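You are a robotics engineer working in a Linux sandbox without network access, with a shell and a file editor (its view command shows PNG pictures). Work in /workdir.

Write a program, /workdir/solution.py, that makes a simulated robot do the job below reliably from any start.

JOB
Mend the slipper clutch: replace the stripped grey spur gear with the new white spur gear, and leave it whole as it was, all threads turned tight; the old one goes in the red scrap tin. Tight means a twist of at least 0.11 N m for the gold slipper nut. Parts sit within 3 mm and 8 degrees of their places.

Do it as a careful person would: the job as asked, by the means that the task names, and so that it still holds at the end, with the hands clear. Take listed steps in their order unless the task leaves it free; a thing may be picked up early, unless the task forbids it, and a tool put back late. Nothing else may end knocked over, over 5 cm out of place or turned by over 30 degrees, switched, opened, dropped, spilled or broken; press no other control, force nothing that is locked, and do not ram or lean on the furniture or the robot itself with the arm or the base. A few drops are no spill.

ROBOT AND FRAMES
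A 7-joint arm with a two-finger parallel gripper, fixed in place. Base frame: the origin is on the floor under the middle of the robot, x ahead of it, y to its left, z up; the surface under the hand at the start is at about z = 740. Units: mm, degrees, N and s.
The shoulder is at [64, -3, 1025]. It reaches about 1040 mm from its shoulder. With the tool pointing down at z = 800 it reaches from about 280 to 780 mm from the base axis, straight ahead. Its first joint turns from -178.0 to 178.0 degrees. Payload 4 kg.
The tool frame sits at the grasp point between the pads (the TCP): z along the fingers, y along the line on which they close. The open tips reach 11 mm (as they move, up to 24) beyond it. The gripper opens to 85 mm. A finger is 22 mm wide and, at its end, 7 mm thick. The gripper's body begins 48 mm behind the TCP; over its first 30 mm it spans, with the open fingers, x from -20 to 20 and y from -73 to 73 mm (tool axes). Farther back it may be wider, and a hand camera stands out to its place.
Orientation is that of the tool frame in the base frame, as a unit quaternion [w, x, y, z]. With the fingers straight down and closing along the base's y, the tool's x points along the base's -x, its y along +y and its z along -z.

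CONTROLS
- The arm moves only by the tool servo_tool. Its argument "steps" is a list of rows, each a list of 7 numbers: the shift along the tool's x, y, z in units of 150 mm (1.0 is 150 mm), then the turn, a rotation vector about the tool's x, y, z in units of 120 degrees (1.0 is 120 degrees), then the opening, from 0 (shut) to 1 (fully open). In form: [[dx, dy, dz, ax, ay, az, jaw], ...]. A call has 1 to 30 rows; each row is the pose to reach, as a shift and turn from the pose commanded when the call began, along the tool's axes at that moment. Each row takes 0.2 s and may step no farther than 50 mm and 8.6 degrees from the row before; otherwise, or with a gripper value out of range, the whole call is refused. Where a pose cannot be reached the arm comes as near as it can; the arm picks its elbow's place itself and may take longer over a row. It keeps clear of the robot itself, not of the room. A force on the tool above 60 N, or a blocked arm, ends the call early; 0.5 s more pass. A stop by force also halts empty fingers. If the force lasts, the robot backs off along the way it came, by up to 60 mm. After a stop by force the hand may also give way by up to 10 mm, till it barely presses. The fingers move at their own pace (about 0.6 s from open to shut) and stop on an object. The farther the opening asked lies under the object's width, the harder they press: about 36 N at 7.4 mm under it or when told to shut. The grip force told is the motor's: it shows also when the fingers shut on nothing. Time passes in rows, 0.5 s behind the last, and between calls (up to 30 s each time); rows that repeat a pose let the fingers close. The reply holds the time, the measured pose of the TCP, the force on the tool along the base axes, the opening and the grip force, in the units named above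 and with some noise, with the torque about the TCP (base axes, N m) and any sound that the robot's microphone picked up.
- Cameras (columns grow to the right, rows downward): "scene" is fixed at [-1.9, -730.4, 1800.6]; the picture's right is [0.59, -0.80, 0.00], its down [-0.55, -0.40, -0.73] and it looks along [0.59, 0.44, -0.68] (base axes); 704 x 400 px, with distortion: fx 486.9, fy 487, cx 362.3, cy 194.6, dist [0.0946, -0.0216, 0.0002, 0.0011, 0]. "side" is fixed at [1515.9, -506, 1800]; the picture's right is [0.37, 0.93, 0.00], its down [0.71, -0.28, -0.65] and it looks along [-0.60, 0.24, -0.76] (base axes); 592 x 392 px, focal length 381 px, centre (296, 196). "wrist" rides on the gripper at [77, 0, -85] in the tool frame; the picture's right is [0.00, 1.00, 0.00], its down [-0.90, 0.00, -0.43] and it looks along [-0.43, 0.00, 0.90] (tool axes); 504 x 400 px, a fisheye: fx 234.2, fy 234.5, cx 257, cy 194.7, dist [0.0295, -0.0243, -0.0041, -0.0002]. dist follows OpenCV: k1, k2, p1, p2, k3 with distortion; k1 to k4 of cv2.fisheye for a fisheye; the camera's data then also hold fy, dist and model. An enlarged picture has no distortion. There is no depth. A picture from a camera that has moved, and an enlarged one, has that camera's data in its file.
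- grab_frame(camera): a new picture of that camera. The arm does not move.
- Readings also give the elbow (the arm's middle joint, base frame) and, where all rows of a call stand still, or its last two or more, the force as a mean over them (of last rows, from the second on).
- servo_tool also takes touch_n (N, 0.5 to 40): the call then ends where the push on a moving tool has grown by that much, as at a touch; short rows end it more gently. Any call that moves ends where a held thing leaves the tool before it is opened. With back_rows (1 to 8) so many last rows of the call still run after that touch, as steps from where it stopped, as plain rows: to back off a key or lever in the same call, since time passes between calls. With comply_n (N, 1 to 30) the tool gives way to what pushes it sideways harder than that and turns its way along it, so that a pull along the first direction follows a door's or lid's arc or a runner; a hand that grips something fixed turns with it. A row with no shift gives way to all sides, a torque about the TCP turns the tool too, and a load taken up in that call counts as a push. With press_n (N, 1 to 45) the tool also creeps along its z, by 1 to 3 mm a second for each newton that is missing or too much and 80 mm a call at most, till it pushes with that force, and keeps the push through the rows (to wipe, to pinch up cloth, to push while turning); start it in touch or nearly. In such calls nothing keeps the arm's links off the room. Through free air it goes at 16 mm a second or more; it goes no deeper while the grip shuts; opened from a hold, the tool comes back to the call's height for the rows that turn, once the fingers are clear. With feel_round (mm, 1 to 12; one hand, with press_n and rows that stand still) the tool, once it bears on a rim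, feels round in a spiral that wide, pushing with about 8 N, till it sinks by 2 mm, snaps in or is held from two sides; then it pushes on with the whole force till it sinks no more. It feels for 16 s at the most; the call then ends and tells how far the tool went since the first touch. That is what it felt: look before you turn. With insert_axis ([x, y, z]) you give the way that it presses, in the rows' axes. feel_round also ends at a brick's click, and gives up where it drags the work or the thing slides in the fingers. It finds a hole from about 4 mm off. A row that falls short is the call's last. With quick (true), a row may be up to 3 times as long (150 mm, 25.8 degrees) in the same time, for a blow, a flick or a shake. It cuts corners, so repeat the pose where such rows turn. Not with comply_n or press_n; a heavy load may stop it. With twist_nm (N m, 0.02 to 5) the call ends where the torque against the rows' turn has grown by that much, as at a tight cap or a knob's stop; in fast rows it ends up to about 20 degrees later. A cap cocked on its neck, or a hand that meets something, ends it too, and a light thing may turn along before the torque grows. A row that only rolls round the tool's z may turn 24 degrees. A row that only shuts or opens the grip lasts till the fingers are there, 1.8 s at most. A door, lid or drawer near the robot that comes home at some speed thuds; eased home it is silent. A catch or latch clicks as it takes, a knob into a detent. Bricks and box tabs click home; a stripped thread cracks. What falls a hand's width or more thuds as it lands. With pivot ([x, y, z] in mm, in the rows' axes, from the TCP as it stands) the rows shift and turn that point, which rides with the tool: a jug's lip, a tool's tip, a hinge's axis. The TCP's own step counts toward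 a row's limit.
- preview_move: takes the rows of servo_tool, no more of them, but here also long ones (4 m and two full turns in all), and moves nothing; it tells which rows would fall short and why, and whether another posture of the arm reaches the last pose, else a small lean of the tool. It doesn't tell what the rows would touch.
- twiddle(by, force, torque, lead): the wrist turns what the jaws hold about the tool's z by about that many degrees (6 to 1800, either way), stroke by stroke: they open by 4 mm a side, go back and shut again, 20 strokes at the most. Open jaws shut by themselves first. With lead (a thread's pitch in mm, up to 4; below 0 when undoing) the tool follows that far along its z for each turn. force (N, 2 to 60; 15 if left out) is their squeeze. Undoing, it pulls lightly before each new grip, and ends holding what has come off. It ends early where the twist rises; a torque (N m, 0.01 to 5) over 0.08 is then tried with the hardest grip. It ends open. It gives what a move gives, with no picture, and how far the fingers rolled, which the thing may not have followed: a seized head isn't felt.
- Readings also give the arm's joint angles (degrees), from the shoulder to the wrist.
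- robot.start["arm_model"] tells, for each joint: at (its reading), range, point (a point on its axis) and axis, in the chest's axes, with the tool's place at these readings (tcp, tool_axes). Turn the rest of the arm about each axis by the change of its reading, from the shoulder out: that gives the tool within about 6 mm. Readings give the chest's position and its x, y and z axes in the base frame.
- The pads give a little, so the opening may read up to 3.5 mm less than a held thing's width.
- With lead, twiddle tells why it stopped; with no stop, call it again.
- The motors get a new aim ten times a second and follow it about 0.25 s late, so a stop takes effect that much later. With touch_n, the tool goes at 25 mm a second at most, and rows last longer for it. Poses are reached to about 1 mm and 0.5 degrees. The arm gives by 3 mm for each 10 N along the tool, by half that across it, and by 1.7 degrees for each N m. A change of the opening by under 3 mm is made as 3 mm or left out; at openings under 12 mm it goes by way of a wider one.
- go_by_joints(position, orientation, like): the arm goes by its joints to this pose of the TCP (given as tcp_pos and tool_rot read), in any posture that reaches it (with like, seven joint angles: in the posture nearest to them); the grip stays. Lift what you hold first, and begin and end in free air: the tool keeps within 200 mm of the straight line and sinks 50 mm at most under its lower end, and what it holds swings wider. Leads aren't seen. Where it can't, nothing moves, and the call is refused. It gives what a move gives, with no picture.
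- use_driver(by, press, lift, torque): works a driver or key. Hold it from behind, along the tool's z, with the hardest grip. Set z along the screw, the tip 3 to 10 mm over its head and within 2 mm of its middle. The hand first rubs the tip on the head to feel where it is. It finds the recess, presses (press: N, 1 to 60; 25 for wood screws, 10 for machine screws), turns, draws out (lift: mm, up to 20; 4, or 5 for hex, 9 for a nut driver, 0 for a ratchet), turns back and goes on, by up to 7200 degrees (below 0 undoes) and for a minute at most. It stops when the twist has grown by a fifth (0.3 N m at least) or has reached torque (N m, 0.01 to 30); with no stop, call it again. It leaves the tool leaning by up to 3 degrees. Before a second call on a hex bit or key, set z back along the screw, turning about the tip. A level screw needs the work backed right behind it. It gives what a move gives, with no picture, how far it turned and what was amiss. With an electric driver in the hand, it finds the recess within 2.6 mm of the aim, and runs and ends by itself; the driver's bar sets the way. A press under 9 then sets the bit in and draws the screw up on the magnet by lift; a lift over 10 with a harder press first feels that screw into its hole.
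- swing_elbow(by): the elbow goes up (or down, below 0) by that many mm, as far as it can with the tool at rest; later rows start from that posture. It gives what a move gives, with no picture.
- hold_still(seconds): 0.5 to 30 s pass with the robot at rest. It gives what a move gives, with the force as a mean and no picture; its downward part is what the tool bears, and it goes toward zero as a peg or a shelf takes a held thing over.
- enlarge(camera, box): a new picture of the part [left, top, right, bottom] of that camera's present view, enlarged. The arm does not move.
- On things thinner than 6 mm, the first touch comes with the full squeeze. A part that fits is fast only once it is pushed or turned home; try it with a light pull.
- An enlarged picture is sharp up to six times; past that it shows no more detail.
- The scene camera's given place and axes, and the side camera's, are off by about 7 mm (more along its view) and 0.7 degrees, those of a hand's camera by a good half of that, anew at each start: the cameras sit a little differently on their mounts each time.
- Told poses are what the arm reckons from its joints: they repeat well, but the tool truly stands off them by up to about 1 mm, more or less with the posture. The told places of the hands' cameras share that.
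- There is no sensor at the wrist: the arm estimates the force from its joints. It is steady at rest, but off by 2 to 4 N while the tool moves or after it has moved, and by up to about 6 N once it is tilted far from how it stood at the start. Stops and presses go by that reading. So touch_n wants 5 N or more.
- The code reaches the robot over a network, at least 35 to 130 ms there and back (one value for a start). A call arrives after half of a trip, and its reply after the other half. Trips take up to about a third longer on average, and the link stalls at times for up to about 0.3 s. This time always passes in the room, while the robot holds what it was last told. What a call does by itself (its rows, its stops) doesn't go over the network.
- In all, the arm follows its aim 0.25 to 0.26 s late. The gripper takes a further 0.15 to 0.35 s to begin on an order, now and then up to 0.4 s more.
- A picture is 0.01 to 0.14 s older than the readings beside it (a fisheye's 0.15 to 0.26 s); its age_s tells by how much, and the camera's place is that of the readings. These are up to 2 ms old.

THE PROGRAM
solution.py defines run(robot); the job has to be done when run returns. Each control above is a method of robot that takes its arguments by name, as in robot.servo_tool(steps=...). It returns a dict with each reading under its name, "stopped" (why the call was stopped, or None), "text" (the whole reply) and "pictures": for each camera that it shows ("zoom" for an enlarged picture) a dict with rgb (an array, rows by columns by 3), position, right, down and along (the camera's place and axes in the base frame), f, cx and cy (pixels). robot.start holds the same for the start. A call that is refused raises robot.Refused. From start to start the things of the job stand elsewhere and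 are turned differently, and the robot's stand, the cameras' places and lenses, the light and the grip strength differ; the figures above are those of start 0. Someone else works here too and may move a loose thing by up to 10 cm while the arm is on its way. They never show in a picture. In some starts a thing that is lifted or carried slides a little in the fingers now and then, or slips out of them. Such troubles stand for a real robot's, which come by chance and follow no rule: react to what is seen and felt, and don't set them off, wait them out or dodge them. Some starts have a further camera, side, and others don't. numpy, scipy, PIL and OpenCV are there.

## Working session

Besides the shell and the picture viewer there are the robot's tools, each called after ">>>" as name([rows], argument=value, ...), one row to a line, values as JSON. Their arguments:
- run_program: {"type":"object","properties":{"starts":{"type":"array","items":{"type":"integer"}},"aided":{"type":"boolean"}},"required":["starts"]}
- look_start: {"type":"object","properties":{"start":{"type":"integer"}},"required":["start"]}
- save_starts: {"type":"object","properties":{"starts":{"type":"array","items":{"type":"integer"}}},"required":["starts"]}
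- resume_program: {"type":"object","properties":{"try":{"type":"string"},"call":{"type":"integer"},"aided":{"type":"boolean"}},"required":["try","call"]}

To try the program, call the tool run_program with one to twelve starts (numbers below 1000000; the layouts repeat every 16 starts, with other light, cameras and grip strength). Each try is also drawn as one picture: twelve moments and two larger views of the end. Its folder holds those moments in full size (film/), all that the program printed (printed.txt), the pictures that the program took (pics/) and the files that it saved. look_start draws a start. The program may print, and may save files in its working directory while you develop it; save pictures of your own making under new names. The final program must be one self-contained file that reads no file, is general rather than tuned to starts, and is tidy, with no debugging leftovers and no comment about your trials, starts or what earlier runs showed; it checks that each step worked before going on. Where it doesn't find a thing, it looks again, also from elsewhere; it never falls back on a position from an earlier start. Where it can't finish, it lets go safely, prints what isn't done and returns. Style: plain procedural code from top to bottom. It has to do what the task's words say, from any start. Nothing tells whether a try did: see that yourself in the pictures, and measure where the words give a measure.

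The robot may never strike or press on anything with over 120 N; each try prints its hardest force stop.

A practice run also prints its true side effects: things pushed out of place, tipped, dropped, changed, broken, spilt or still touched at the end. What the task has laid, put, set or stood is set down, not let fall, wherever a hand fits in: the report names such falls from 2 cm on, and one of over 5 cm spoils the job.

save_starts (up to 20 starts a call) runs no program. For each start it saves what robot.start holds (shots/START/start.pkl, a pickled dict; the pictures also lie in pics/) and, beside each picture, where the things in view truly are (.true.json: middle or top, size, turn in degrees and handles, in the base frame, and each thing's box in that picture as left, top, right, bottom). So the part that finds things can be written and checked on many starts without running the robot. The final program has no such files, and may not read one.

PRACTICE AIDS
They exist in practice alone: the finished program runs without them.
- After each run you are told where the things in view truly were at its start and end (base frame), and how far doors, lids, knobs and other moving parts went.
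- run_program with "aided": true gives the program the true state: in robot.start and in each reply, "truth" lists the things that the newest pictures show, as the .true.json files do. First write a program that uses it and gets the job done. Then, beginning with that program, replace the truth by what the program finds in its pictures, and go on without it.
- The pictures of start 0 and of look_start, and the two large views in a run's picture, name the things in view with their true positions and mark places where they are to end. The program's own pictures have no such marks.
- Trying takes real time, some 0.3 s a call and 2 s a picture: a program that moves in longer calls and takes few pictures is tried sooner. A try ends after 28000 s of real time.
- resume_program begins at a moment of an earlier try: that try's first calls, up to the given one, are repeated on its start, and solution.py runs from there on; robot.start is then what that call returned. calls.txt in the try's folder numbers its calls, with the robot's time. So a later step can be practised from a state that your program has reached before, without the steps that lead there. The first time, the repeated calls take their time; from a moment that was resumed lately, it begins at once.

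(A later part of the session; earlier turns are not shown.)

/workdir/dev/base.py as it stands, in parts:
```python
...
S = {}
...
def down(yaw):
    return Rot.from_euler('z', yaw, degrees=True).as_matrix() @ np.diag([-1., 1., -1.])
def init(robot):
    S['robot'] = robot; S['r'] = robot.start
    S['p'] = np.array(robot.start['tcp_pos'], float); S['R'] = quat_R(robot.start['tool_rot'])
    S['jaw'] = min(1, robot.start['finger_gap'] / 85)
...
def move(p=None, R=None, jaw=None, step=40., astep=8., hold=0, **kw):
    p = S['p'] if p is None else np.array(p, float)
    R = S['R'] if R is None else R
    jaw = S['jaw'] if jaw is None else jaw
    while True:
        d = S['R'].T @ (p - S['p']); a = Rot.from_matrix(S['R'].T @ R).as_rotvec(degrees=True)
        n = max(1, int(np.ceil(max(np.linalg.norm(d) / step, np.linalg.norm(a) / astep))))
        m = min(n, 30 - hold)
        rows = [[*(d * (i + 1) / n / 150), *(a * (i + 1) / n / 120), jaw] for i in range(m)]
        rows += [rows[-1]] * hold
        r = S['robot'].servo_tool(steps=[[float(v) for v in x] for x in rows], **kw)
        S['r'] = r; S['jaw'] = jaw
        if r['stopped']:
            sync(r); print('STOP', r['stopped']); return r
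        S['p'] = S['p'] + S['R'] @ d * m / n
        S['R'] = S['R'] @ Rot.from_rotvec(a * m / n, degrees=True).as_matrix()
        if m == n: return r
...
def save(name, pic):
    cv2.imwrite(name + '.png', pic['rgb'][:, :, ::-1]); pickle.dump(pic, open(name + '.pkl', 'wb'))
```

View /workdir/a1.png

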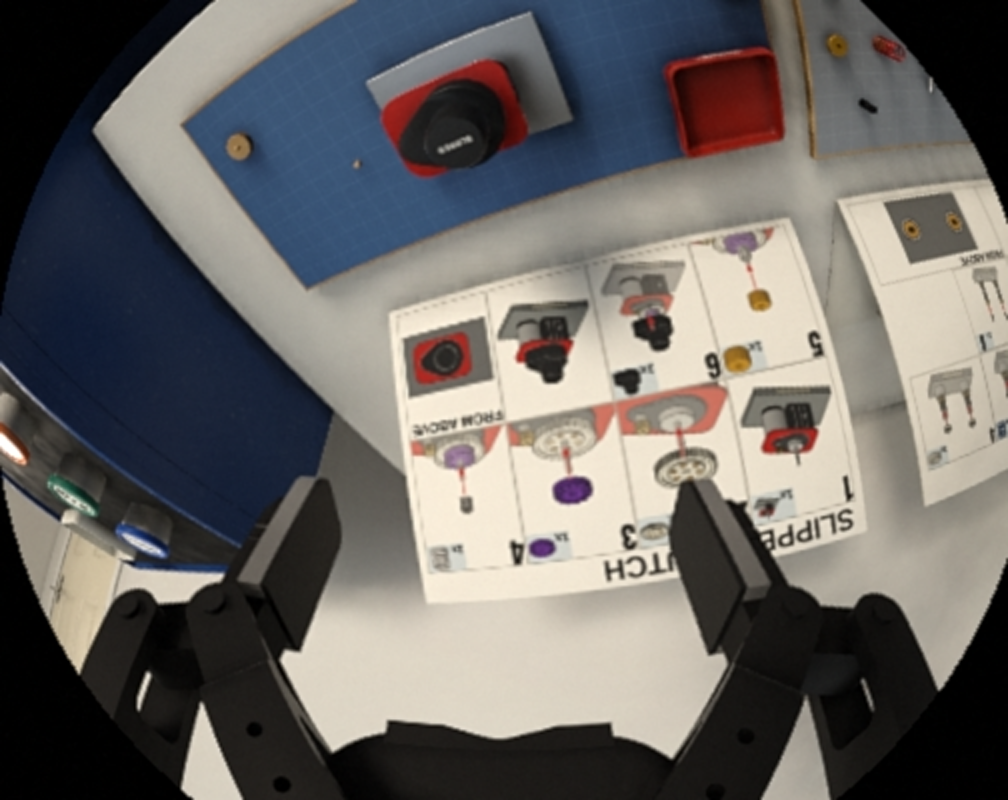

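View /workdir/a3.png

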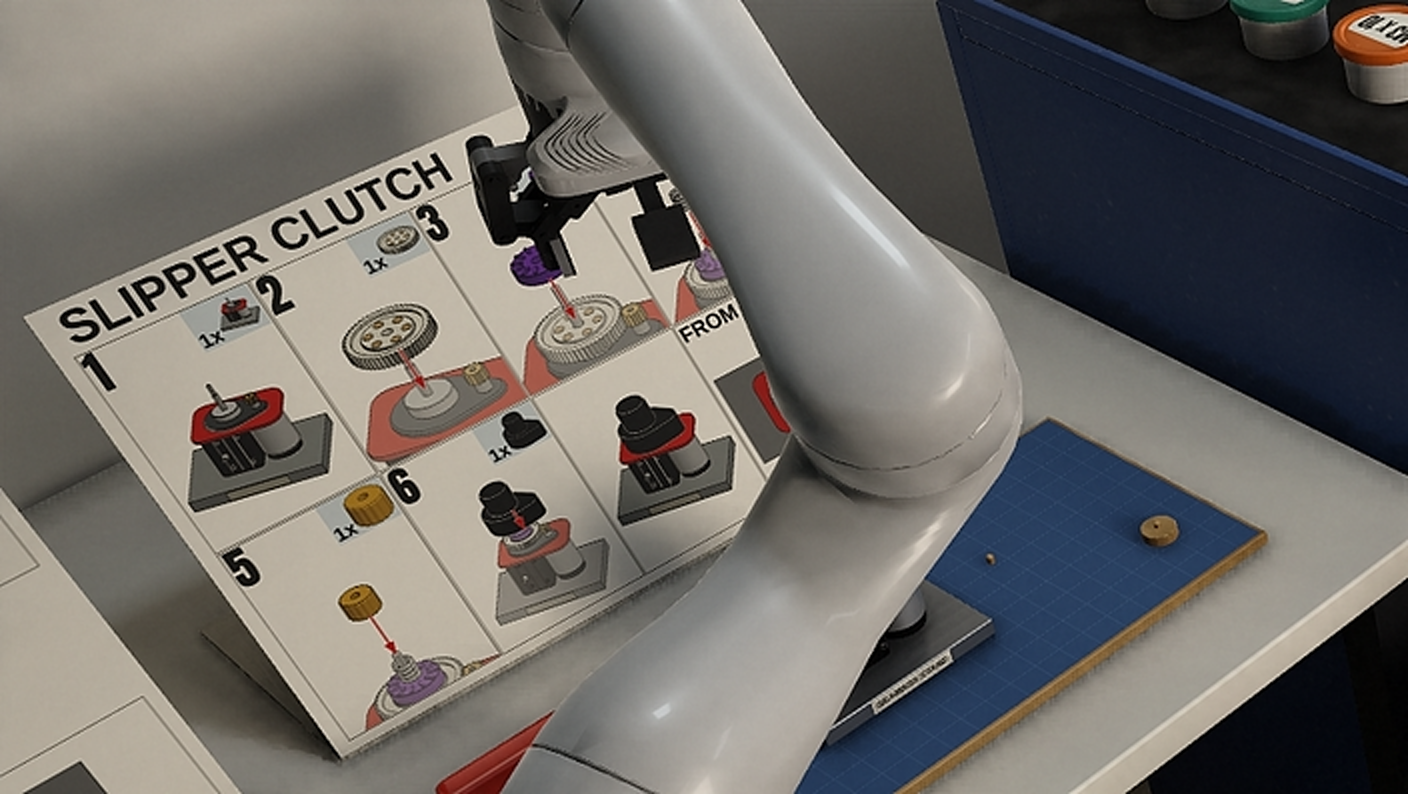

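```bash
cd /workdir; cat > dev/e1.py <<'E'
def project(pic, P):
    d = np.array(P, float) - pic['position']
    x, y, z = d @ pic['right'], d @ pic['down'], d @ pic['along']
    if pic.get('model') == 'fisheye':
        r = np.hypot(x, y); t = np.arctan2(r, z); k = pic['dist']
        td = t * (1 + k[0]*t**2 + k[1]*t**4 + k[2]*t**6 + k[3]*t**8)
        return pic['cx'] + pic['f'] * td * x / r, pic['cy'] + pic['fy'] * td * y / r
    return pic['cx'] + pic['f'] * x / z, pic['cy'] + pic['f'] * y / z
def zoom(name, P, half):
    robot = S['robot']
    pic = robot.grab_frame(camera='wrist')['pictures']['wrist']
    u, v = project(pic, P)
    r = robot.enlarge(camera='wrist', box=[int(u-half), int(v-half), int(u+half), int(v+half)]); save(name, r['pictures']['zoom'])
    print(name, r['text'], {k: v for k, v in r['pictures']['zoom'].items() if k != 'rgb'}, r['pictures']['zoom']['rgb'].shape)
def run(robot):
    init(robot)
    for i, b in enumerate([[0,90,70,160],[50,65,130,135],[100,55,180,125],[30,140,110,215],[90,110,180,185]]):
        pass
    move([350, 385, 950], down(90), step=30)
    move([350, 385, 820], down(90), step=30)
    zoom('gear', [350,385,764], 50)
    move([350, 385, 950], down(90), step=30)
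    move([400, 250, 1000], down(90), step=30)
    for i, b in enumerate([[0,75,110,160],[70,60,180,140],[30,130,140,215],[100,100,200,190]]):
        r = robot.enlarge(camera='scene', box=b); save('l%d'%i, r['pictures']['zoom'])
    move([562, 433, 950], down(90), step=30)
    zoom('cov1', [562,433,840], 70)
    move([562, 380, 930], down(90)@ Rot.from_euler('y', -25, degrees=True).as_matrix(), step=30)
    zoom('cov2', [562,433,830], 80)
    move([562, 380, 950], down(90), step=30)
    move([700, 400, 950], down(90), step=30)
    move([720, 400, 850], down(90), step=30)
    zoom('pegs', [720,420,750], 120)
    r = robot.grab_frame(camera='wrist'); save('pegs0', r['pictures']['wrist'])
E
cat dev/base.py dev/e1.py > solution.py
cat > mont.py <<'E'
import sys,cv2,numpy as np,glob
out=sys.argv[1]; cols=int(sys.argv[2]); h=int(sys.argv[3]); fs=sys.argv[4:]
ims=[]
for f in fs:
    i=cv2.imread(f)
    if i is None: print('missing',f); continue
    i=cv2.resize(i,(int(i.shape[1]*h/i.shape[0]),h),interpolation=cv2.INTER_CUBIC if h>i.shape[0] else cv2.INTER_AREA)
    cv2.putText(i,'/'.join(f.split('/')[1:])[-40:],(3,14),0,0.45,(0,255,255),1); ims.append(i)
w=max(i.shape[1] for i in ims)
ims=[np.pad(i,((0,0),(0,w-i.shape[1]),(0,0))) for i in ims]
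while len(ims)%cols: ims.append(ims[0]*0)
cv2.imwrite(out,np.vstack([np.hstack(ims[k:k+cols]) for k in range(0,len(ims),cols)]))
E
```

```text
(no output)
```

>>> run_program(starts=[0])

```text
start 0: the program crashed; ended at 16 s after 21 calls; force stops 0; side effects: none; picture: runs/003_start0/film.png
truly, at the start (base frame, mm): new white spur gear middle [350.0, 385.0, 761.0], turned 0.0 degrees; black gear cover middle [569.0, 433.0, 843.0], turned 0.0 degrees; red scrap tin top [374.0, 495.0, 754.0], turned 0.0 degrees; white spring divider middle [262.0, 398.0, 753.0], turned 0.0 degrees; short blue spring middle [209.0, 398.0, 758.0], turned 0.0 degrees; gold spring cup middle [262.0, 458.0, 754.0], turned 0.0 degrees; long red spring middle [209.0, 458.0, 765.0], turned 0.0 degrees; red scrap tin middle [374.0, 495.0, 759.0], turned 0.0 degrees; gold shock body middle [155.0, 455.0, 767.0], turned 0.0 degrees; black rod end middle [235.0, 516.0, 761.0], turned 0.0 degrees; test gearbox middle [562.0, 433.0, 804.0], turned 0.0 degrees; blue parts board middle [562.0, 433.0, 751.0], turned 0.0 degrees; shock stand middle [52.0, 458.0, 767.0], turned 0.0 degrees; grey parts board middle [52.0, 458.0, 753.0], turned 0.0 degrees
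truly, at the end (base frame, mm): new white spur gear middle [350.0, 385.0, 761.0], turned 0.0 degrees; black gear cover middle [569.0, 433.0, 843.0], turned 0.0 degrees; red scrap tin top [374.0, 495.0, 754.0], turned 0.0 degrees; test gearbox middle [562.0, 433.0, 804.0], turned 0.0 degrees; blue parts board middle [562.0, 433.0, 751.0], turned 0.0 degrees; white spring divider middle [262.0, 398.0, 753.0], turned 0.0 degrees; red scrap tin middle [374.0, 495.0, 759.0], turned 0.0 degrees; gold spring cup middle [262.0, 458.0, 754.0], turned 0.0 degrees; short blue spring middle [209.0, 398.0, 758.0], turned 0.0 degrees; long red spring middle [209.0, 458.0, 765.0], turned 0.0 degrees; black rod end middle [235.0, 516.0, 761.0], turned 0.0 degrees; gold shock body middle [155.0, 455.0, 767.0], turned 0.0 degrees
gear 4.85 times; it has an f, cx and cy of its own {'position': array([350.2, 308.1, 904.5]), 'right': array([-1.0e+00,  1.7e-03,  4.0e-04]), 'down': array([0.0017, 0.9016, 0.4325]), 'along': array([ 4.000e-04,  4.325e-01, -9.016e-01]), 'f': 1136.6, 'cx': 251.8, 'cy': 188.7, 'age_s': 0.243} (504, 504, 3)
cov1 2.52 times; it has an f, cx and cy of its own {'position': array([ 440.4,  220.5, 1070.9]), 'right': array([-1.0e+00,  1.3e-03,  8.0e-04]), 'down': array([0.0015, 0.9017, 0.4324]), 'along': array([-1.000e-04,  4.324e-01, -9.017e-01]), 'f': 590.6, 'cx': 552.0, 'cy': 21.0, 'age_s': 0.252} (504, 504, 3)
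cov2 2.43 times; it has an f, cx and cy of its own {'position': array([ 439.6,  138.4, 1010.5]), 'right': array([-1.    ,  0.0056, -0.0054]), 'down': array([-7.000e-04,  6.334e-01,  7.738e-01]), 'along': array([ 0.0077,  0.7738, -0.6334]), 'f': 569.4, 'cx': 501.3, 'cy': 150.4, 'age_s': 0.25} (504, 504, 3)
Traceback (most recent call last):
  File "solution.py", line 76, in run
    zoom('pegs', [720,420,750], 120)
    ~~~~^^^^^^^^^^^^^^^^^^^^^^^^^^^^
  File "solution.py", line 56, in zoom
    r = robot.enlarge(camera='wrist', box=[int(u-half), int(v-half), int(u+half), int(v+half)]); save(name, r['pictures']['zoom'])
Refused: -19 is not a number from 0 to 504
```

```bash
cd /workdir; cat runs/003_start0/calls.txt; cat runs/003_start0/printed.txt | head -5; python3 mont.py m.png 2 700 runs/003_start0/l[0-3].png
```

```text
1 3.1 s servo_tool
2 4.7 s servo_tool
3 4.7 s grab_frame
4 4.8 s enlarge
5 6.5 s servo_tool
6 8.3 s servo_tool
7 8.3 s enlarge
8 8.4 s enlarge
9 8.5 s enlarge
10 8.6 s enlarge
11 9.8 s servo_tool
12 9.8 s grab_frame
13 9.9 s enlarge
14 11.3 s servo_tool
15 11.4 s grab_frame
16 11.4 s enlarge
17 12.8 s servo_tool
18 13.6 s servo_tool
19 15.7 s servo_tool
20 15.8 s grab_frame
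gear 4.85 times; it has an f, cx and cy of its own {'position': array([350.2, 308.1, 904.5]), 'right': array([-1.0e+00,  1.7e-03,  4.0e-04]), 'down': array([0.0017, 0.9016, 0.4325]), 'along': array([ 4.000e-04,  4.325e-01, -9.016e-01]), 'f': 1136.6, 'cx': 251.8, 'cy': 188.7, 'age_s': 0.243} (504, 504, 3)
cov1 2.52 times; it has an f, cx and cy of its own {'position': array([ 440.4,  220.5, 1070.9]), 'right': array([-1.0e+00,  1.3e-03,  8.0e-04]), 'down': array([0.0015, 0.9017, 0.4324]), 'along': array([-1.000e-04,  4.324e-01, -9.017e-01]), 'f': 590.6, 'cx': 552.0, 'cy': 21.0, 'age_s': 0.252} (504, 504, 3)
cov2 2.43 times; it has an f, cx and cy of its own {'position': array([ 439.6,  138.4, 1010.5]), 'right': array([-1.    ,  0.0056, -0.0054]), 'down': array([-7.000e-04,  6.334e-01,  7.738e-01]), 'along': array([ 0.0077,  0.7738, -0.6334]), 'f': 569.4, 'cx': 501.3, 'cy': 150.4, 'age_s': 0.25} (504, 504, 3)
Traceback (most recent call last):
```

View /workdir/m.png

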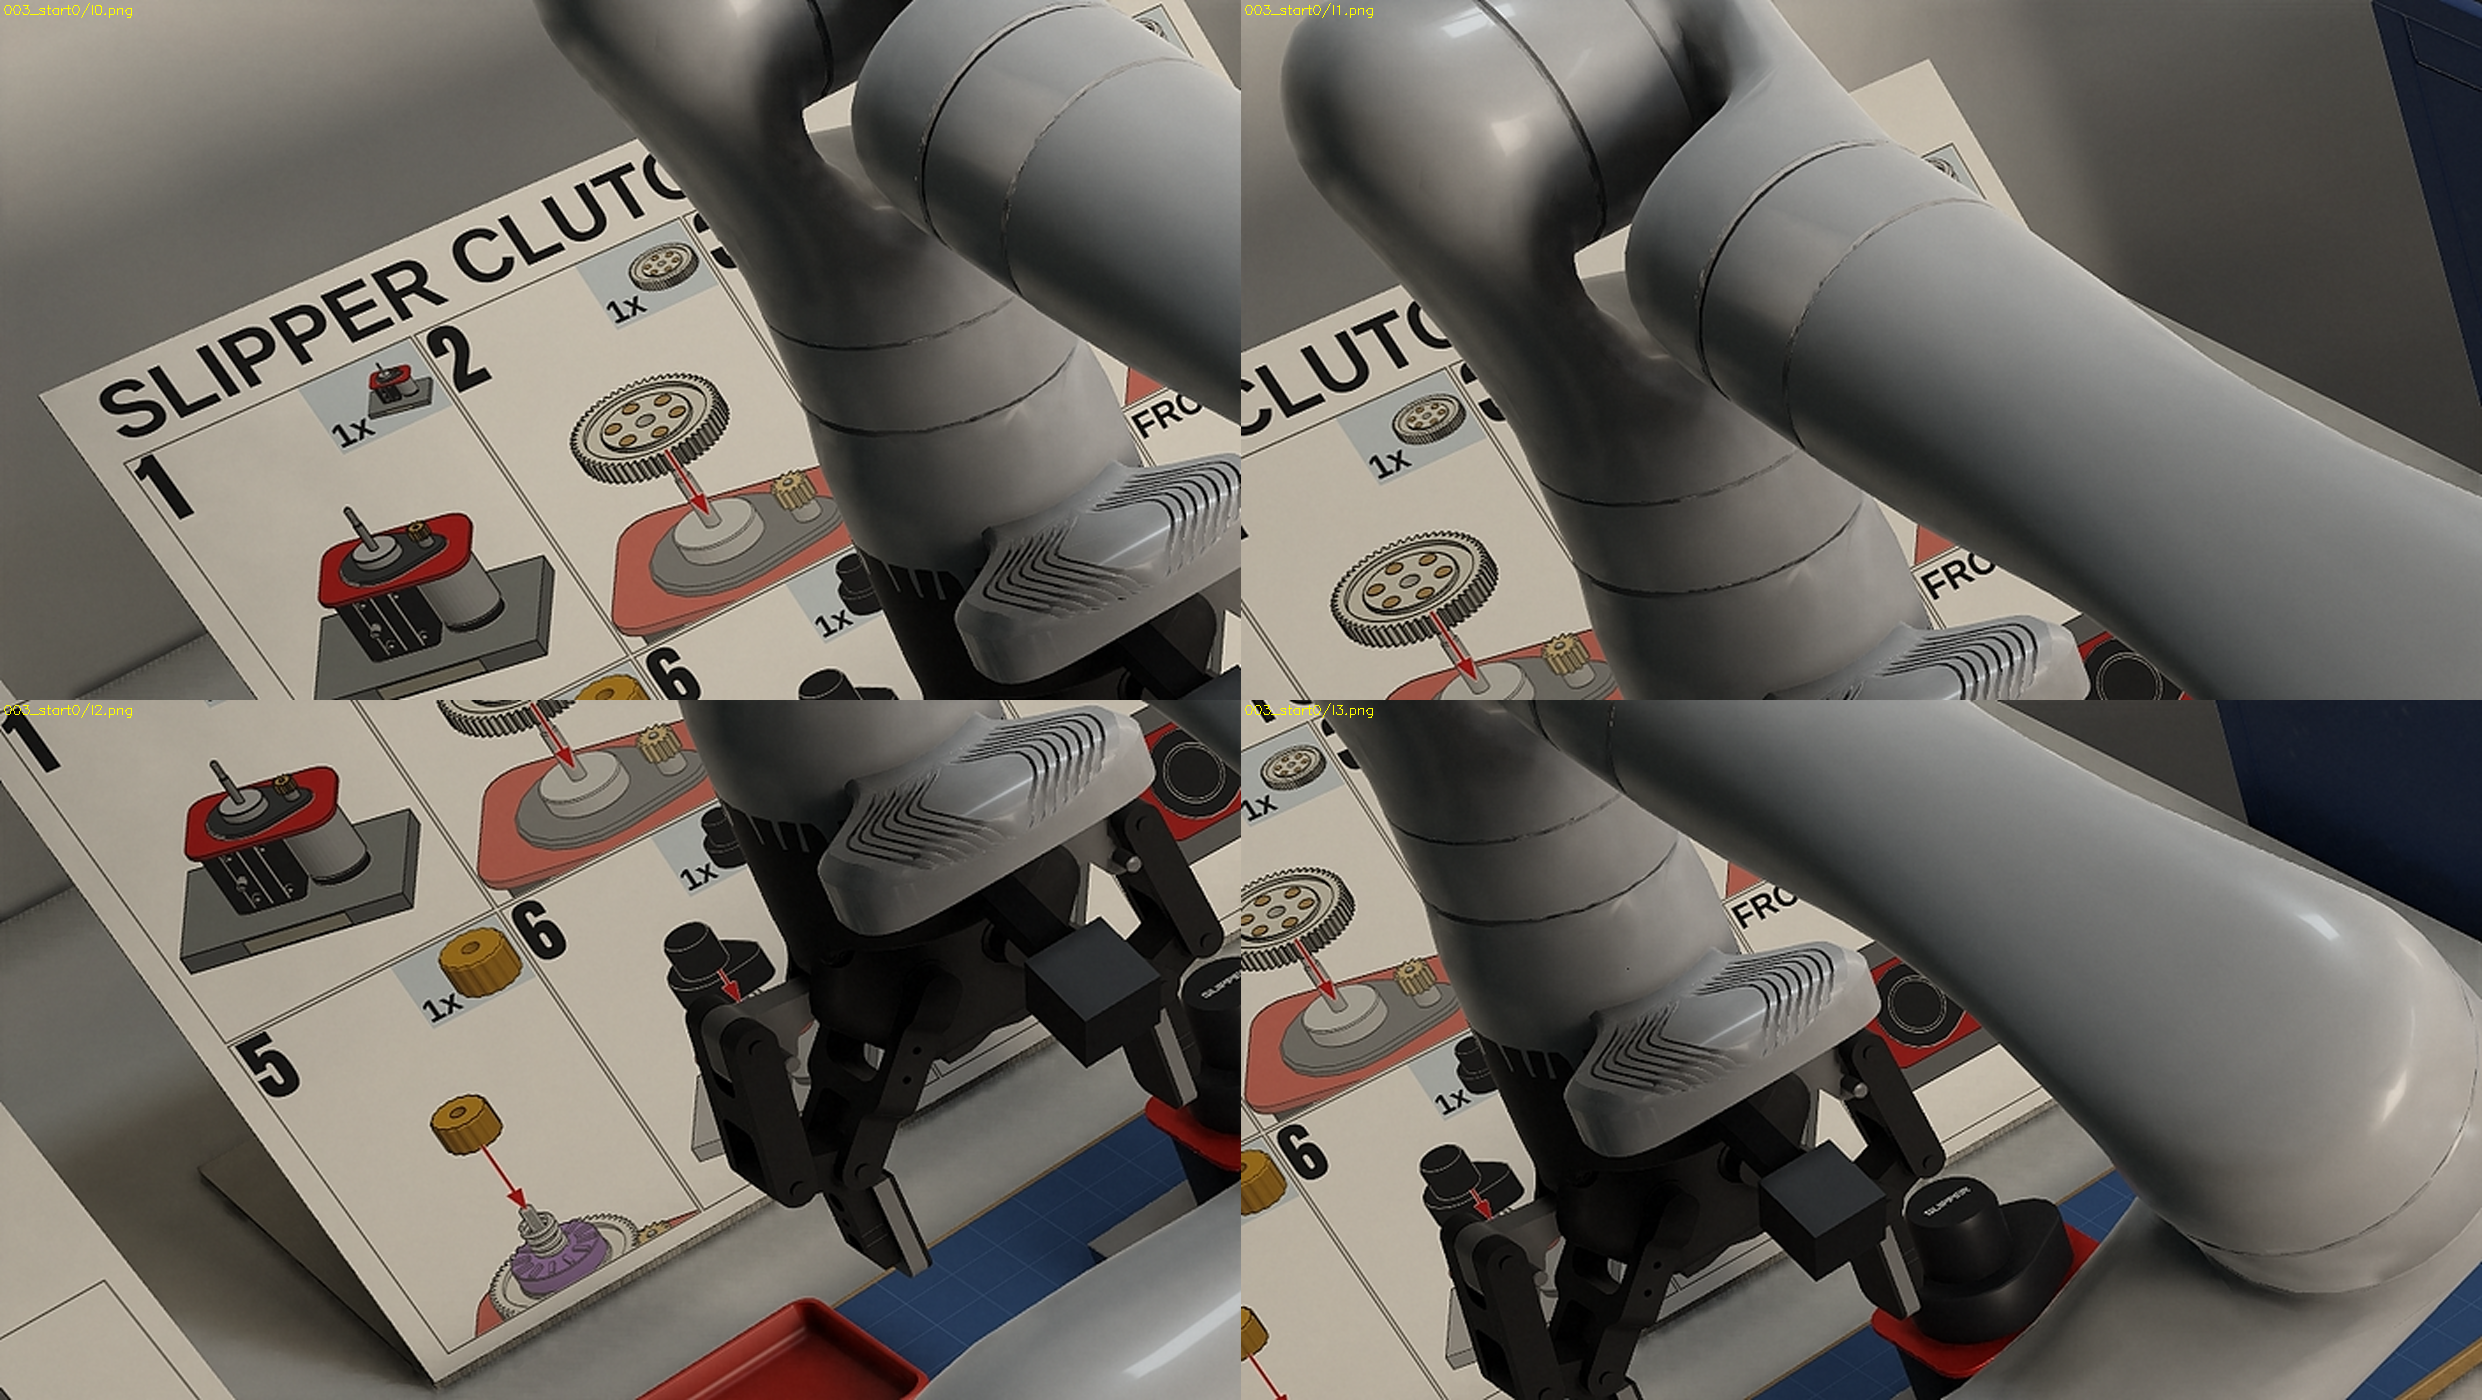

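View /workdir/runs/003_start0/gear.png

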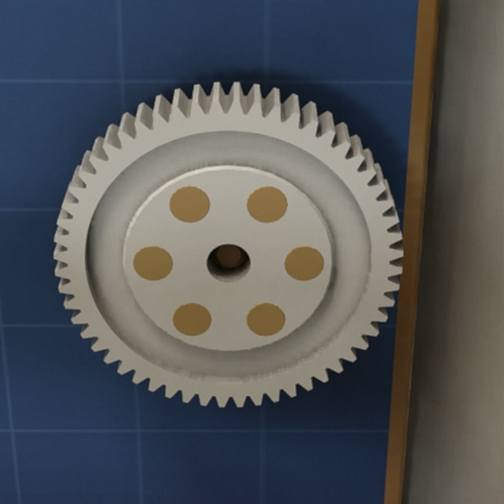

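```bash
cd /workdir; python3 - <<'E'
s=open('dev/base.py').read()
s=s.replace("        S['r'] = r; S['jaw'] = jaw\n","        S['r'] = r; S['jaw'] = jaw\n        if S.get('verbose'): print('>>', p, r['text'].replace(chr(10), ' | '))\n")
open('dev/base.py','w').write(s)
s=open('dev/e1.py').read()
i=s.index('def run')
open('dev/base.py','a').write(s[:i].replace("box=[int(u-half), int(v-half), int(u+half), int(v+half)]","box=[int(max(0,u-half)), int(max(0,v-half)), int(min(504,u+half)), int(min(400,v+half))]"))
open('dev/e1.py','w').write('''
def run(robot):
    init(robot); S['verbose']=1
    move([400, 250, 1000], down(90), step=30)
    move([562, 433, 950], down(90), step=30)
    print(S['r'].keys())
''')
E
cat dev/base.py dev/e1.py > solution.py
```

```text
(no output)
```

>>> run_program(starts=[0], aided=true)

```text
start 0: the program ran to its end; ended at 6 s after 2 calls; force stops 0; side effects: none; picture: runs/004_start0/film.png
truly, at the start (base frame, mm): new white spur gear middle [350.0, 385.0, 761.0], turned 0.0 degrees; black gear cover middle [569.0, 433.0, 843.0], turned 0.0 degrees; red scrap tin top [374.0, 495.0, 754.0], turned 0.0 degrees; white spring divider middle [262.0, 398.0, 753.0], turned 0.0 degrees; short blue spring middle [209.0, 398.0, 758.0], turned 0.0 degrees; gold spring cup middle [262.0, 458.0, 754.0], turned 0.0 degrees; long red spring middle [209.0, 458.0, 765.0], turned 0.0 degrees; red scrap tin middle [374.0, 495.0, 759.0], turned 0.0 degrees; gold shock body middle [155.0, 455.0, 767.0], turned 0.0 degrees; black rod end middle [235.0, 516.0, 761.0], turned 0.0 degrees; test gearbox middle [562.0, 433.0, 804.0], turned 0.0 degrees; blue parts board middle [562.0, 433.0, 751.0], turned 0.0 degrees;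 shock stand middle [52.0, 458.0, 767.0], turned 0.0 degrees; grey parts board middle [52.0, 458.0, 753.0], turned 0.0 degrees
truly, at the end (base frame, mm): new white spur gear middle [350.0, 385.0, 761.0], turned 0.0 degrees; black gear cover middle [569.0, 433.0, 843.0], turned 0.0 degrees; red scrap tin top [374.0, 495.0, 754.0], turned 0.0 degrees; test gearbox middle [562.0, 433.0, 804.0], turned 0.0 degrees; blue parts board middle [562.0, 433.0, 751.0], turned 0.0 degrees; white spring divider middle [262.0, 398.0, 753.0], turned 0.0 degrees; red scrap tin middle [374.0, 495.0, 759.0], turned 0.0 degrees; gold spring cup middle [262.0, 458.0, 754.0], turned 0.0 degrees; short blue spring middle [209.0, 398.0, 758.0], turned 0.0 degrees; long red spring middle [209.0, 458.0, 765.0], turned 0.0 degrees; black rod end middle [235.0, 516.0, 761.0], turned 0.0 degrees; gold shock body middle [155.0, 455.0, 767.0], turned 0.0 degrees
>> [ 400.  250. 1000.] time: 4.3 | tcp_pos: [398.8, 250.2, 999.6] | tool_rot: [0.001, 0.708, -0.706, -0.001] | wrist_force: [1.3, -0.4, 0.3] | moment: [0.12, 0.22, -0.04] | finger_gap: 85.1 | gripper_force: 0.0 | joint angles: [-5.7, 62.6, -107.9, 92.2, 60.8, 104.8, 175.4] | elbow: [427.9, -51.1, 1224.0] | joints allow a turn about the tool's z of: [360.0, 0.0] | chest position: [-0.1, 0.0, 1024.6] | chest axes: [[1.0, 0.0, 0.0], [0.0, 1.0, 0.0], [0.0, 0.0, 1.0]]
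>> [562. 433. 950.] time: 6.2 | tcp_pos: [440.6, 297.3, 986.7] | tool_rot: [0.003, -0.705, 0.71, -0.001] | wrist_force: [0.1, 0.5, 0.2] | moment: [-0.16, 0.08, -0.03] | finger_gap: 85.1 | gripper_force: 0.1 | joint angles: [5.1, 74.0, -116.3, 82.1, 76.3, 117.3, 175.3] | elbow: [462.9, 21.9, 1146.0] | out of reach, approached as far as the arm can: row 3 (row 3: joint 6, 7 at its end (1 is at the shoulder); short by 19.0 mm and 0.0 degrees) | joints allow a turn about the tool's z of: [360.0, 0.0] | chest position: [-0.1, 0.0, 1024.6] | chest axes: [[1.0, 0.0, 0.0], [0.0, 1.0, 0.0], [0.0, 0.0, 1.0]]
dict_keys(['stopped', 'text', 'time', 'tcp_pos', 'tool_rot', 'wrist_force', 'moment', 'finger_gap', 'gripper_force', 'joint angles', 'elbow', 'out of reach, approached as far as the arm can', "joints allow a turn about the tool's z of", 'chest position', 'chest axes', 'truth', 'pictures'])
```

```bash
cd /workdir; cat > dev/base.py <<'E'
import numpy as np, cv2, pickle
from scipy.spatial.transform import Rotation as Rot

S = {}
def quat_R(q): return Rot.from_quat([q[1], q[2], q[3], q[0]]).as_matrix()
def R_quat(R):
    q = Rot.from_matrix(R).as_quat(); return [q[3], q[0], q[1], q[2]]
def down(yaw, pitch=0):
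    return Rot.from_euler('z', yaw, degrees=True).as_matrix() @ np.diag([-1., 1., -1.]) @ Rot.from_euler('y', pitch, degrees=True).as_matrix()
def note(r, tag=''):
    S['r'] = r
    S['p'] = np.array(r['tcp_pos'], float); S['R'] = quat_R(r['tool_rot'])
    if S.get('verbose'):
        skip = ('chest', 'elbow', 'joints allow')
        print('>>', tag, ' | '.join(l for l in r['text'].split(chr(10)) if not l.startswith(skip)))
    return r
def init(robot):
    S['robot'] = robot; note(robot.start)
    S['jaw'] = min(1, robot.start['finger_gap'] / 85)
def servo(rows, tag='', **kw):
    return note(S['robot'].servo_tool(steps=[[float(v) for v in x] for x in rows], **kw), tag)
def move(p=None, R=None, jaw=None, step=40., astep=8., hold=0, **kw):
    p = S['p'] if p is None else np.array(p, float)
    R = S['R'] if R is None else R
    jaw = S['jaw'] if jaw is None else jaw
    while True:
        d = S['R'].T @ (p - S['p']); a = Rot.from_matrix(S['R'].T @ R).as_rotvec(degrees=True)
        n = max(1, int(np.ceil(max(np.linalg.norm(d) / step, np.linalg.norm(a) / astep))))
        m = min(n, 30 - hold)
        rows = [[*(d * (i + 1) / n / 150), *(a * (i + 1) / n / 120), jaw] for i in range(m)]
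        rows += [rows[-1]] * hold
        r = servo(rows, str(np.round(p, 1)), **kw); S['jaw'] = jaw
        if m == n or r['stopped']: return r
def goto(p=None, R=None, **kw):
    p = S['p'] if p is None else np.array(p, float)
    R = S['R'] if R is None else R
    r = move(p, R, **kw)
    for _ in range(3):
        if np.linalg.norm(S['p'] - p) < 0.2 and Rot.from_matrix(S['R'].T @ R).magnitude() < 0.003: break
        r = move(p, R)
    return r
def yaw_now():
    return np.degrees(np.arctan2(-S['R'][1, 0], -S['R'][0, 0]))
def roll(a, step=20, **kw):
    n = max(1, int(np.ceil(abs(a) / step)))
    return servo([[0, 0, 0, 0, 0, a * (i + 1) / n / 120, S['jaw']] for i in range(n)], 'roll', **kw)
def turn_to(yaw):
    q7 = S['r']['joint angles'][6]
    new = (q7 + yaw - yaw_now() + 180) % 360 - 180
    roll(-(new - q7))
def grip(mm, n=1):
    S['jaw'] = mm / 85
    return servo([[0, 0, 0, 0, 0, 0, S['jaw']]] * n, 'grip')
def save(name, pic):
    cv2.imwrite(name + '.png', pic['rgb'][:, :, ::-1]); pickle.dump(dict(pic, tcp=S['p'], R=S['R']), open(name + '.pkl', 'wb'))
def project(pic, P):
    d = np.array(P, float) - pic['position']
    x, y, z = d @ pic['right'], d @ pic['down'], d @ pic['along']
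    if pic.get('model') == 'fisheye':
        r = np.hypot(x, y); t = np.arctan2(r, z); k = pic['dist']
        td = t * (1 + k[0]*t**2 + k[1]*t**4 + k[2]*t**6 + k[3]*t**8)
        return pic['cx'] + pic['f'] * td * x / r, pic['cy'] + pic['fy'] * td * y / r
    return pic['cx'] + pic['f'] * x / z, pic['cy'] + pic['f'] * y / z
def zoom(name, P, half, cam='wrist'):
    robot = S['robot']
    if cam == 'wrist':
        if 'w0' not in S: S['w0'] = robot.start['pictures'].get('wrist') if robot.start.get('pictures') else None
        if S['w0'] is None: S['w0'] = robot.grab_frame(camera='wrist')['pictures']['wrist']
        pic = dict(S['w0'], position=S['p'] + S['R'] @ [77, 0, -85.], right=S['R'] @ [0, 1., 0], down=S['R'] @ [-.9034, 0, -.4287], along=S['R'] @ [-.4287, 0, .9034])
    else:
        pic = robot.grab_frame(camera=cam)['pictures'][cam]
    u, v = project(pic, P); H, W = pic['rgb'].shape[:2]
    r = robot.enlarge(camera=cam, box=[int(max(0,u-half)), int(max(0,v-half)), int(min(W,u+half)), int(min(H,v+half))]); save(name, r['pictures']['zoom'])
    if S.get('verbose') and r.get('truth'): print('  truth', [(t['name'], t.get('centre'), t.get('size'), t['yaw'], t.get('tilt'), t.get('foot_top_z')) for t in r['truth'] if any(k in t['name'] for k in ('gear', 'slipper', 'plate', 'nut')) and 'gearbox' not in t['name'] and 'leaflet' not in t['name']])
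    return r['pictures']['zoom']
E
cat > dev/e1.py <<'E'
def run(robot):
    init(robot); S['verbose']=1
    turn_to(180)
    goto([562, 433, 950], down(180))
    zoom('cov1', [562,433,840], 60)
    zoom('peg1', [700,420,750], 100)
    goto([562, 433, 890], down(180))
    zoom('cov2', [562,433,850], 80)
    goto([562, 433, 950], down(180))
    turn_to(270)
    goto([562, 350, 900], down(270))
    zoom('cov3', [562,433,840], 100)
    goto([562, 350, 950], down(270))
    turn_to(180)
    goto([562, 433, 950], down(180))
    goto([562, 433, 858], down(180), step=15)
    zoom('cov4', [562,433,850], 100)
    grip(0)
    zoom('cov5', [562,433,850], 100)
    move(S['p']+[0,0,3], step=1)
    move(S['p']+[0,0,3], step=1)
    move(S['p']+[0,0,5], step=1)
    move(S['p']+[0,0,60], step=10)
    zoom('cov6', [562,433,850], 100)
    move([562, 350, 930])
    zoom('cov7', [562,433,830], 60)
E
cat dev/base.py dev/e1.py > solution.py
```

```text
(no output)
```

>>> run_program(starts=[0], aided=true)

```text
start 0: the program ran to its end; ended at 42 s after 45 calls; force stops 0; side effects: sp cover is still touched; picture: runs/005_start0/film.png
truly, at the start (base frame, mm): new white spur gear middle [350.0, 385.0, 761.0], turned 0.0 degrees; black gear cover middle [569.0, 433.0, 843.0], turned 0.0 degrees; red scrap tin top [374.0, 495.0, 754.0], turned 0.0 degrees; white spring divider middle [262.0, 398.0, 753.0], turned 0.0 degrees; short blue spring middle [209.0, 398.0, 758.0], turned 0.0 degrees; gold spring cup middle [262.0, 458.0, 754.0], turned 0.0 degrees; long red spring middle [209.0, 458.0, 765.0], turned 0.0 degrees; red scrap tin middle [374.0, 495.0, 759.0], turned 0.0 degrees; gold shock body middle [155.0, 455.0, 767.0], turned 0.0 degrees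; black rod end middle [235.0, 516.0, 761.0], turned 0.0 degrees; test gearbox middle [562.0, 433.0, 804.0], turned 0.0 degrees; blue parts board middle [562.0, 433.0, 751.0], turned 0.0 degrees; shock stand middle [52.0, 458.0, 767.0], turned 0.0 degrees; grey parts board middle [52.0, 458.0, 753.0], turned 0.0 degrees
truly, at the end (base frame, mm): new white spur gear middle [350.0, 385.0, 761.0], turned 0.0 degrees; purple pressure plate middle [562.0, 433.0, 837.0], turned 0.0 degrees; slipper spring middle [562.0, 433.0, 846.0], turned 0.0 degrees; gold slipper nut middle [562.0, 433.0, 857.0], turned 0.0 degrees; black gear cover middle [568.0, 351.0, 915.0], turned 0.0 degrees; stripped grey spur gear middle [562.0, 433.0, 831.0], turned 0.0 degrees; red scrap tin top [374.0, 495.0, 754.0], turned 0.0 degrees; test gearbox middle [562.0, 433.0, 804.0], turned 0.0 degrees; blue parts board middle [562.0, 433.0, 751.0], turned 0.0 degrees; red scrap tin middle [374.0, 495.0, 759.0], turned 0.0 degrees; white spring divider middle [262.0, 398.0, 753.0], turned 0.0 degrees; gold spring cup middle [262.0, 458.0, 754.0], turned 0.0 degrees; slipper clutch leaflet middle [533.0, 715.0, 873.0], turned -3.0 degrees; short blue spring middle [209.0, 398.0, 758.0], turned 0.0 degrees; long red spring middle [209.0, 458.0, 765.0], turned 0.0 degrees; gold shock body middle [155.0, 455.0, 767.0], turned 0.0 degrees
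, 0.27, -0.03] | finger_gap: 54.1 | gripper_force: 35.8 | joint angles: [58.0, 65.1, 56.6, 46.9, -49.1, 85.7, -20.1]
  truth [('new white spur gear', [350.0, 385.0, 761.0], [45.0, 45.0, 6.0], 0.0, 0, [758.0, 764.0]), ('black gear cover', [569.0, 433.0, 843.0], [68.0, 54.0, 50.0], 0.0, 0, [818.0, 868.0])]
>> [562.  432.4 861.3] time: 35.8 | tcp_pos: [562.0, 432.5, 858.3] | tool_rot: [0.004, 1.0, 0.003, 0.0] | wrist_force: [-0.2, -1.6, -5.0] | moment: [-0.14, 0.25, -0.01] | finger_gap: 54.1 | gripper_force: 35.4 | joint angles: [58.0, 65.1, 56.5, 46.8, -49.0, 85.7, -20.1]
>> [562.  432.5 861.3] time: 37.1 | tcp_pos: [562.6, 433.9, 863.8] | tool_rot: [0.004, 1.0, 0.004, 0.001] | wrist_force: [2.8, -0.2, -1.7] | moment: [-0.09, 0.52, 0.06] | finger_gap: 54.1 | gripper_force: 35.3 | joint angles: [57.9, 64.9, 56.6, 46.1, -48.9, 86.3, -20.5] | heard: pop
>> [562.6 433.9 868.8] time: 38.9 | tcp_pos: [562.5, 433.6, 868.8] | tool_rot: [0.004, 1.0, 0.003, 0.0] | wrist_force: [2.8, -1.5, -0.8] | moment: [0.21, 0.57, -0.05] | finger_gap: 54.1 | gripper_force: 34.7 | joint angles: [58.0, 64.9, 57.9, 45.6, -49.8, 87.4, -20.4]
>> [562.5 433.6 928.8] time: 40.8 | tcp_pos: [562.5, 432.8, 928.9] | tool_rot: [0.004, 1.0, 0.003, 0.0] | wrist_force: [2.3, -0.3, -0.3] | moment: [-0.04, 0.51, -0.09] | finger_gap: 54.1 | gripper_force: 35.1 | joint angles: [55.6, 61.8, 57.4, 38.4, -47.8, 94.5, -23.7]
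  truth [('new white spur gear', [350.0, 385.0, 761.0], [45.0, 45.0, 6.0], 0.0, 0, [758.0, 764.0]), ('black gear cover', [569.0, 434.0, 914.0], [68.0, 54.0, 50.0], 0.0, 0, [889.0, 939.0]), ('stripped grey spur gear', [562.0, 433.0, 831.0], [45.0, 45.0, 6.0], 0.0, 0, [828.0, 834.0])]
>> [562. 350. 930.] time: 42.1 | tcp_pos: [561.2, 350.0, 930.2] | tool_rot: [0.003, 1.0, 0.002, 0.0] | wrist_force: [0.2, 1.2, 0.1] | moment: [-0.24, 0.23, 0.03] | finger_gap: 54.1 | gripper_force: 35.3 | joint angles: [58.0, 55.5, 60.8, 58.3, -45.8, 87.4, -9.7]
  truth [('new white spur gear', [350.0, 385.0, 761.0], [45.0, 45.0, 6.0], 0.0, 0, [758.0, 764.0]), ('purple pressure plate', [562.0, 433.0, 837.0], [27.0, 27.0, 6.0], 0.0, 0, [834.0, 840.0]), ('slipper spring', [562.0, 433.0, 846.0], [11.0, 11.0, 12.0], 0.0, 0, [840.0, 852.0]), ('gold slipper nut', [562.0, 433.0, 857.0], [17.0, 17.0, 10.0], 0.0, 0, [852.0, 862.0]), ('black gear cover', [568.0, 351.0, 915.0], [68.0, 54.0, 50.0], 0.0, 0, [890.0, 940.0]), ('stripped grey spur gear', [562.0, 433.0, 831.0], [45.0, 45.0, 6.0], 0.0, 0, [828.0, 834.0])]
```

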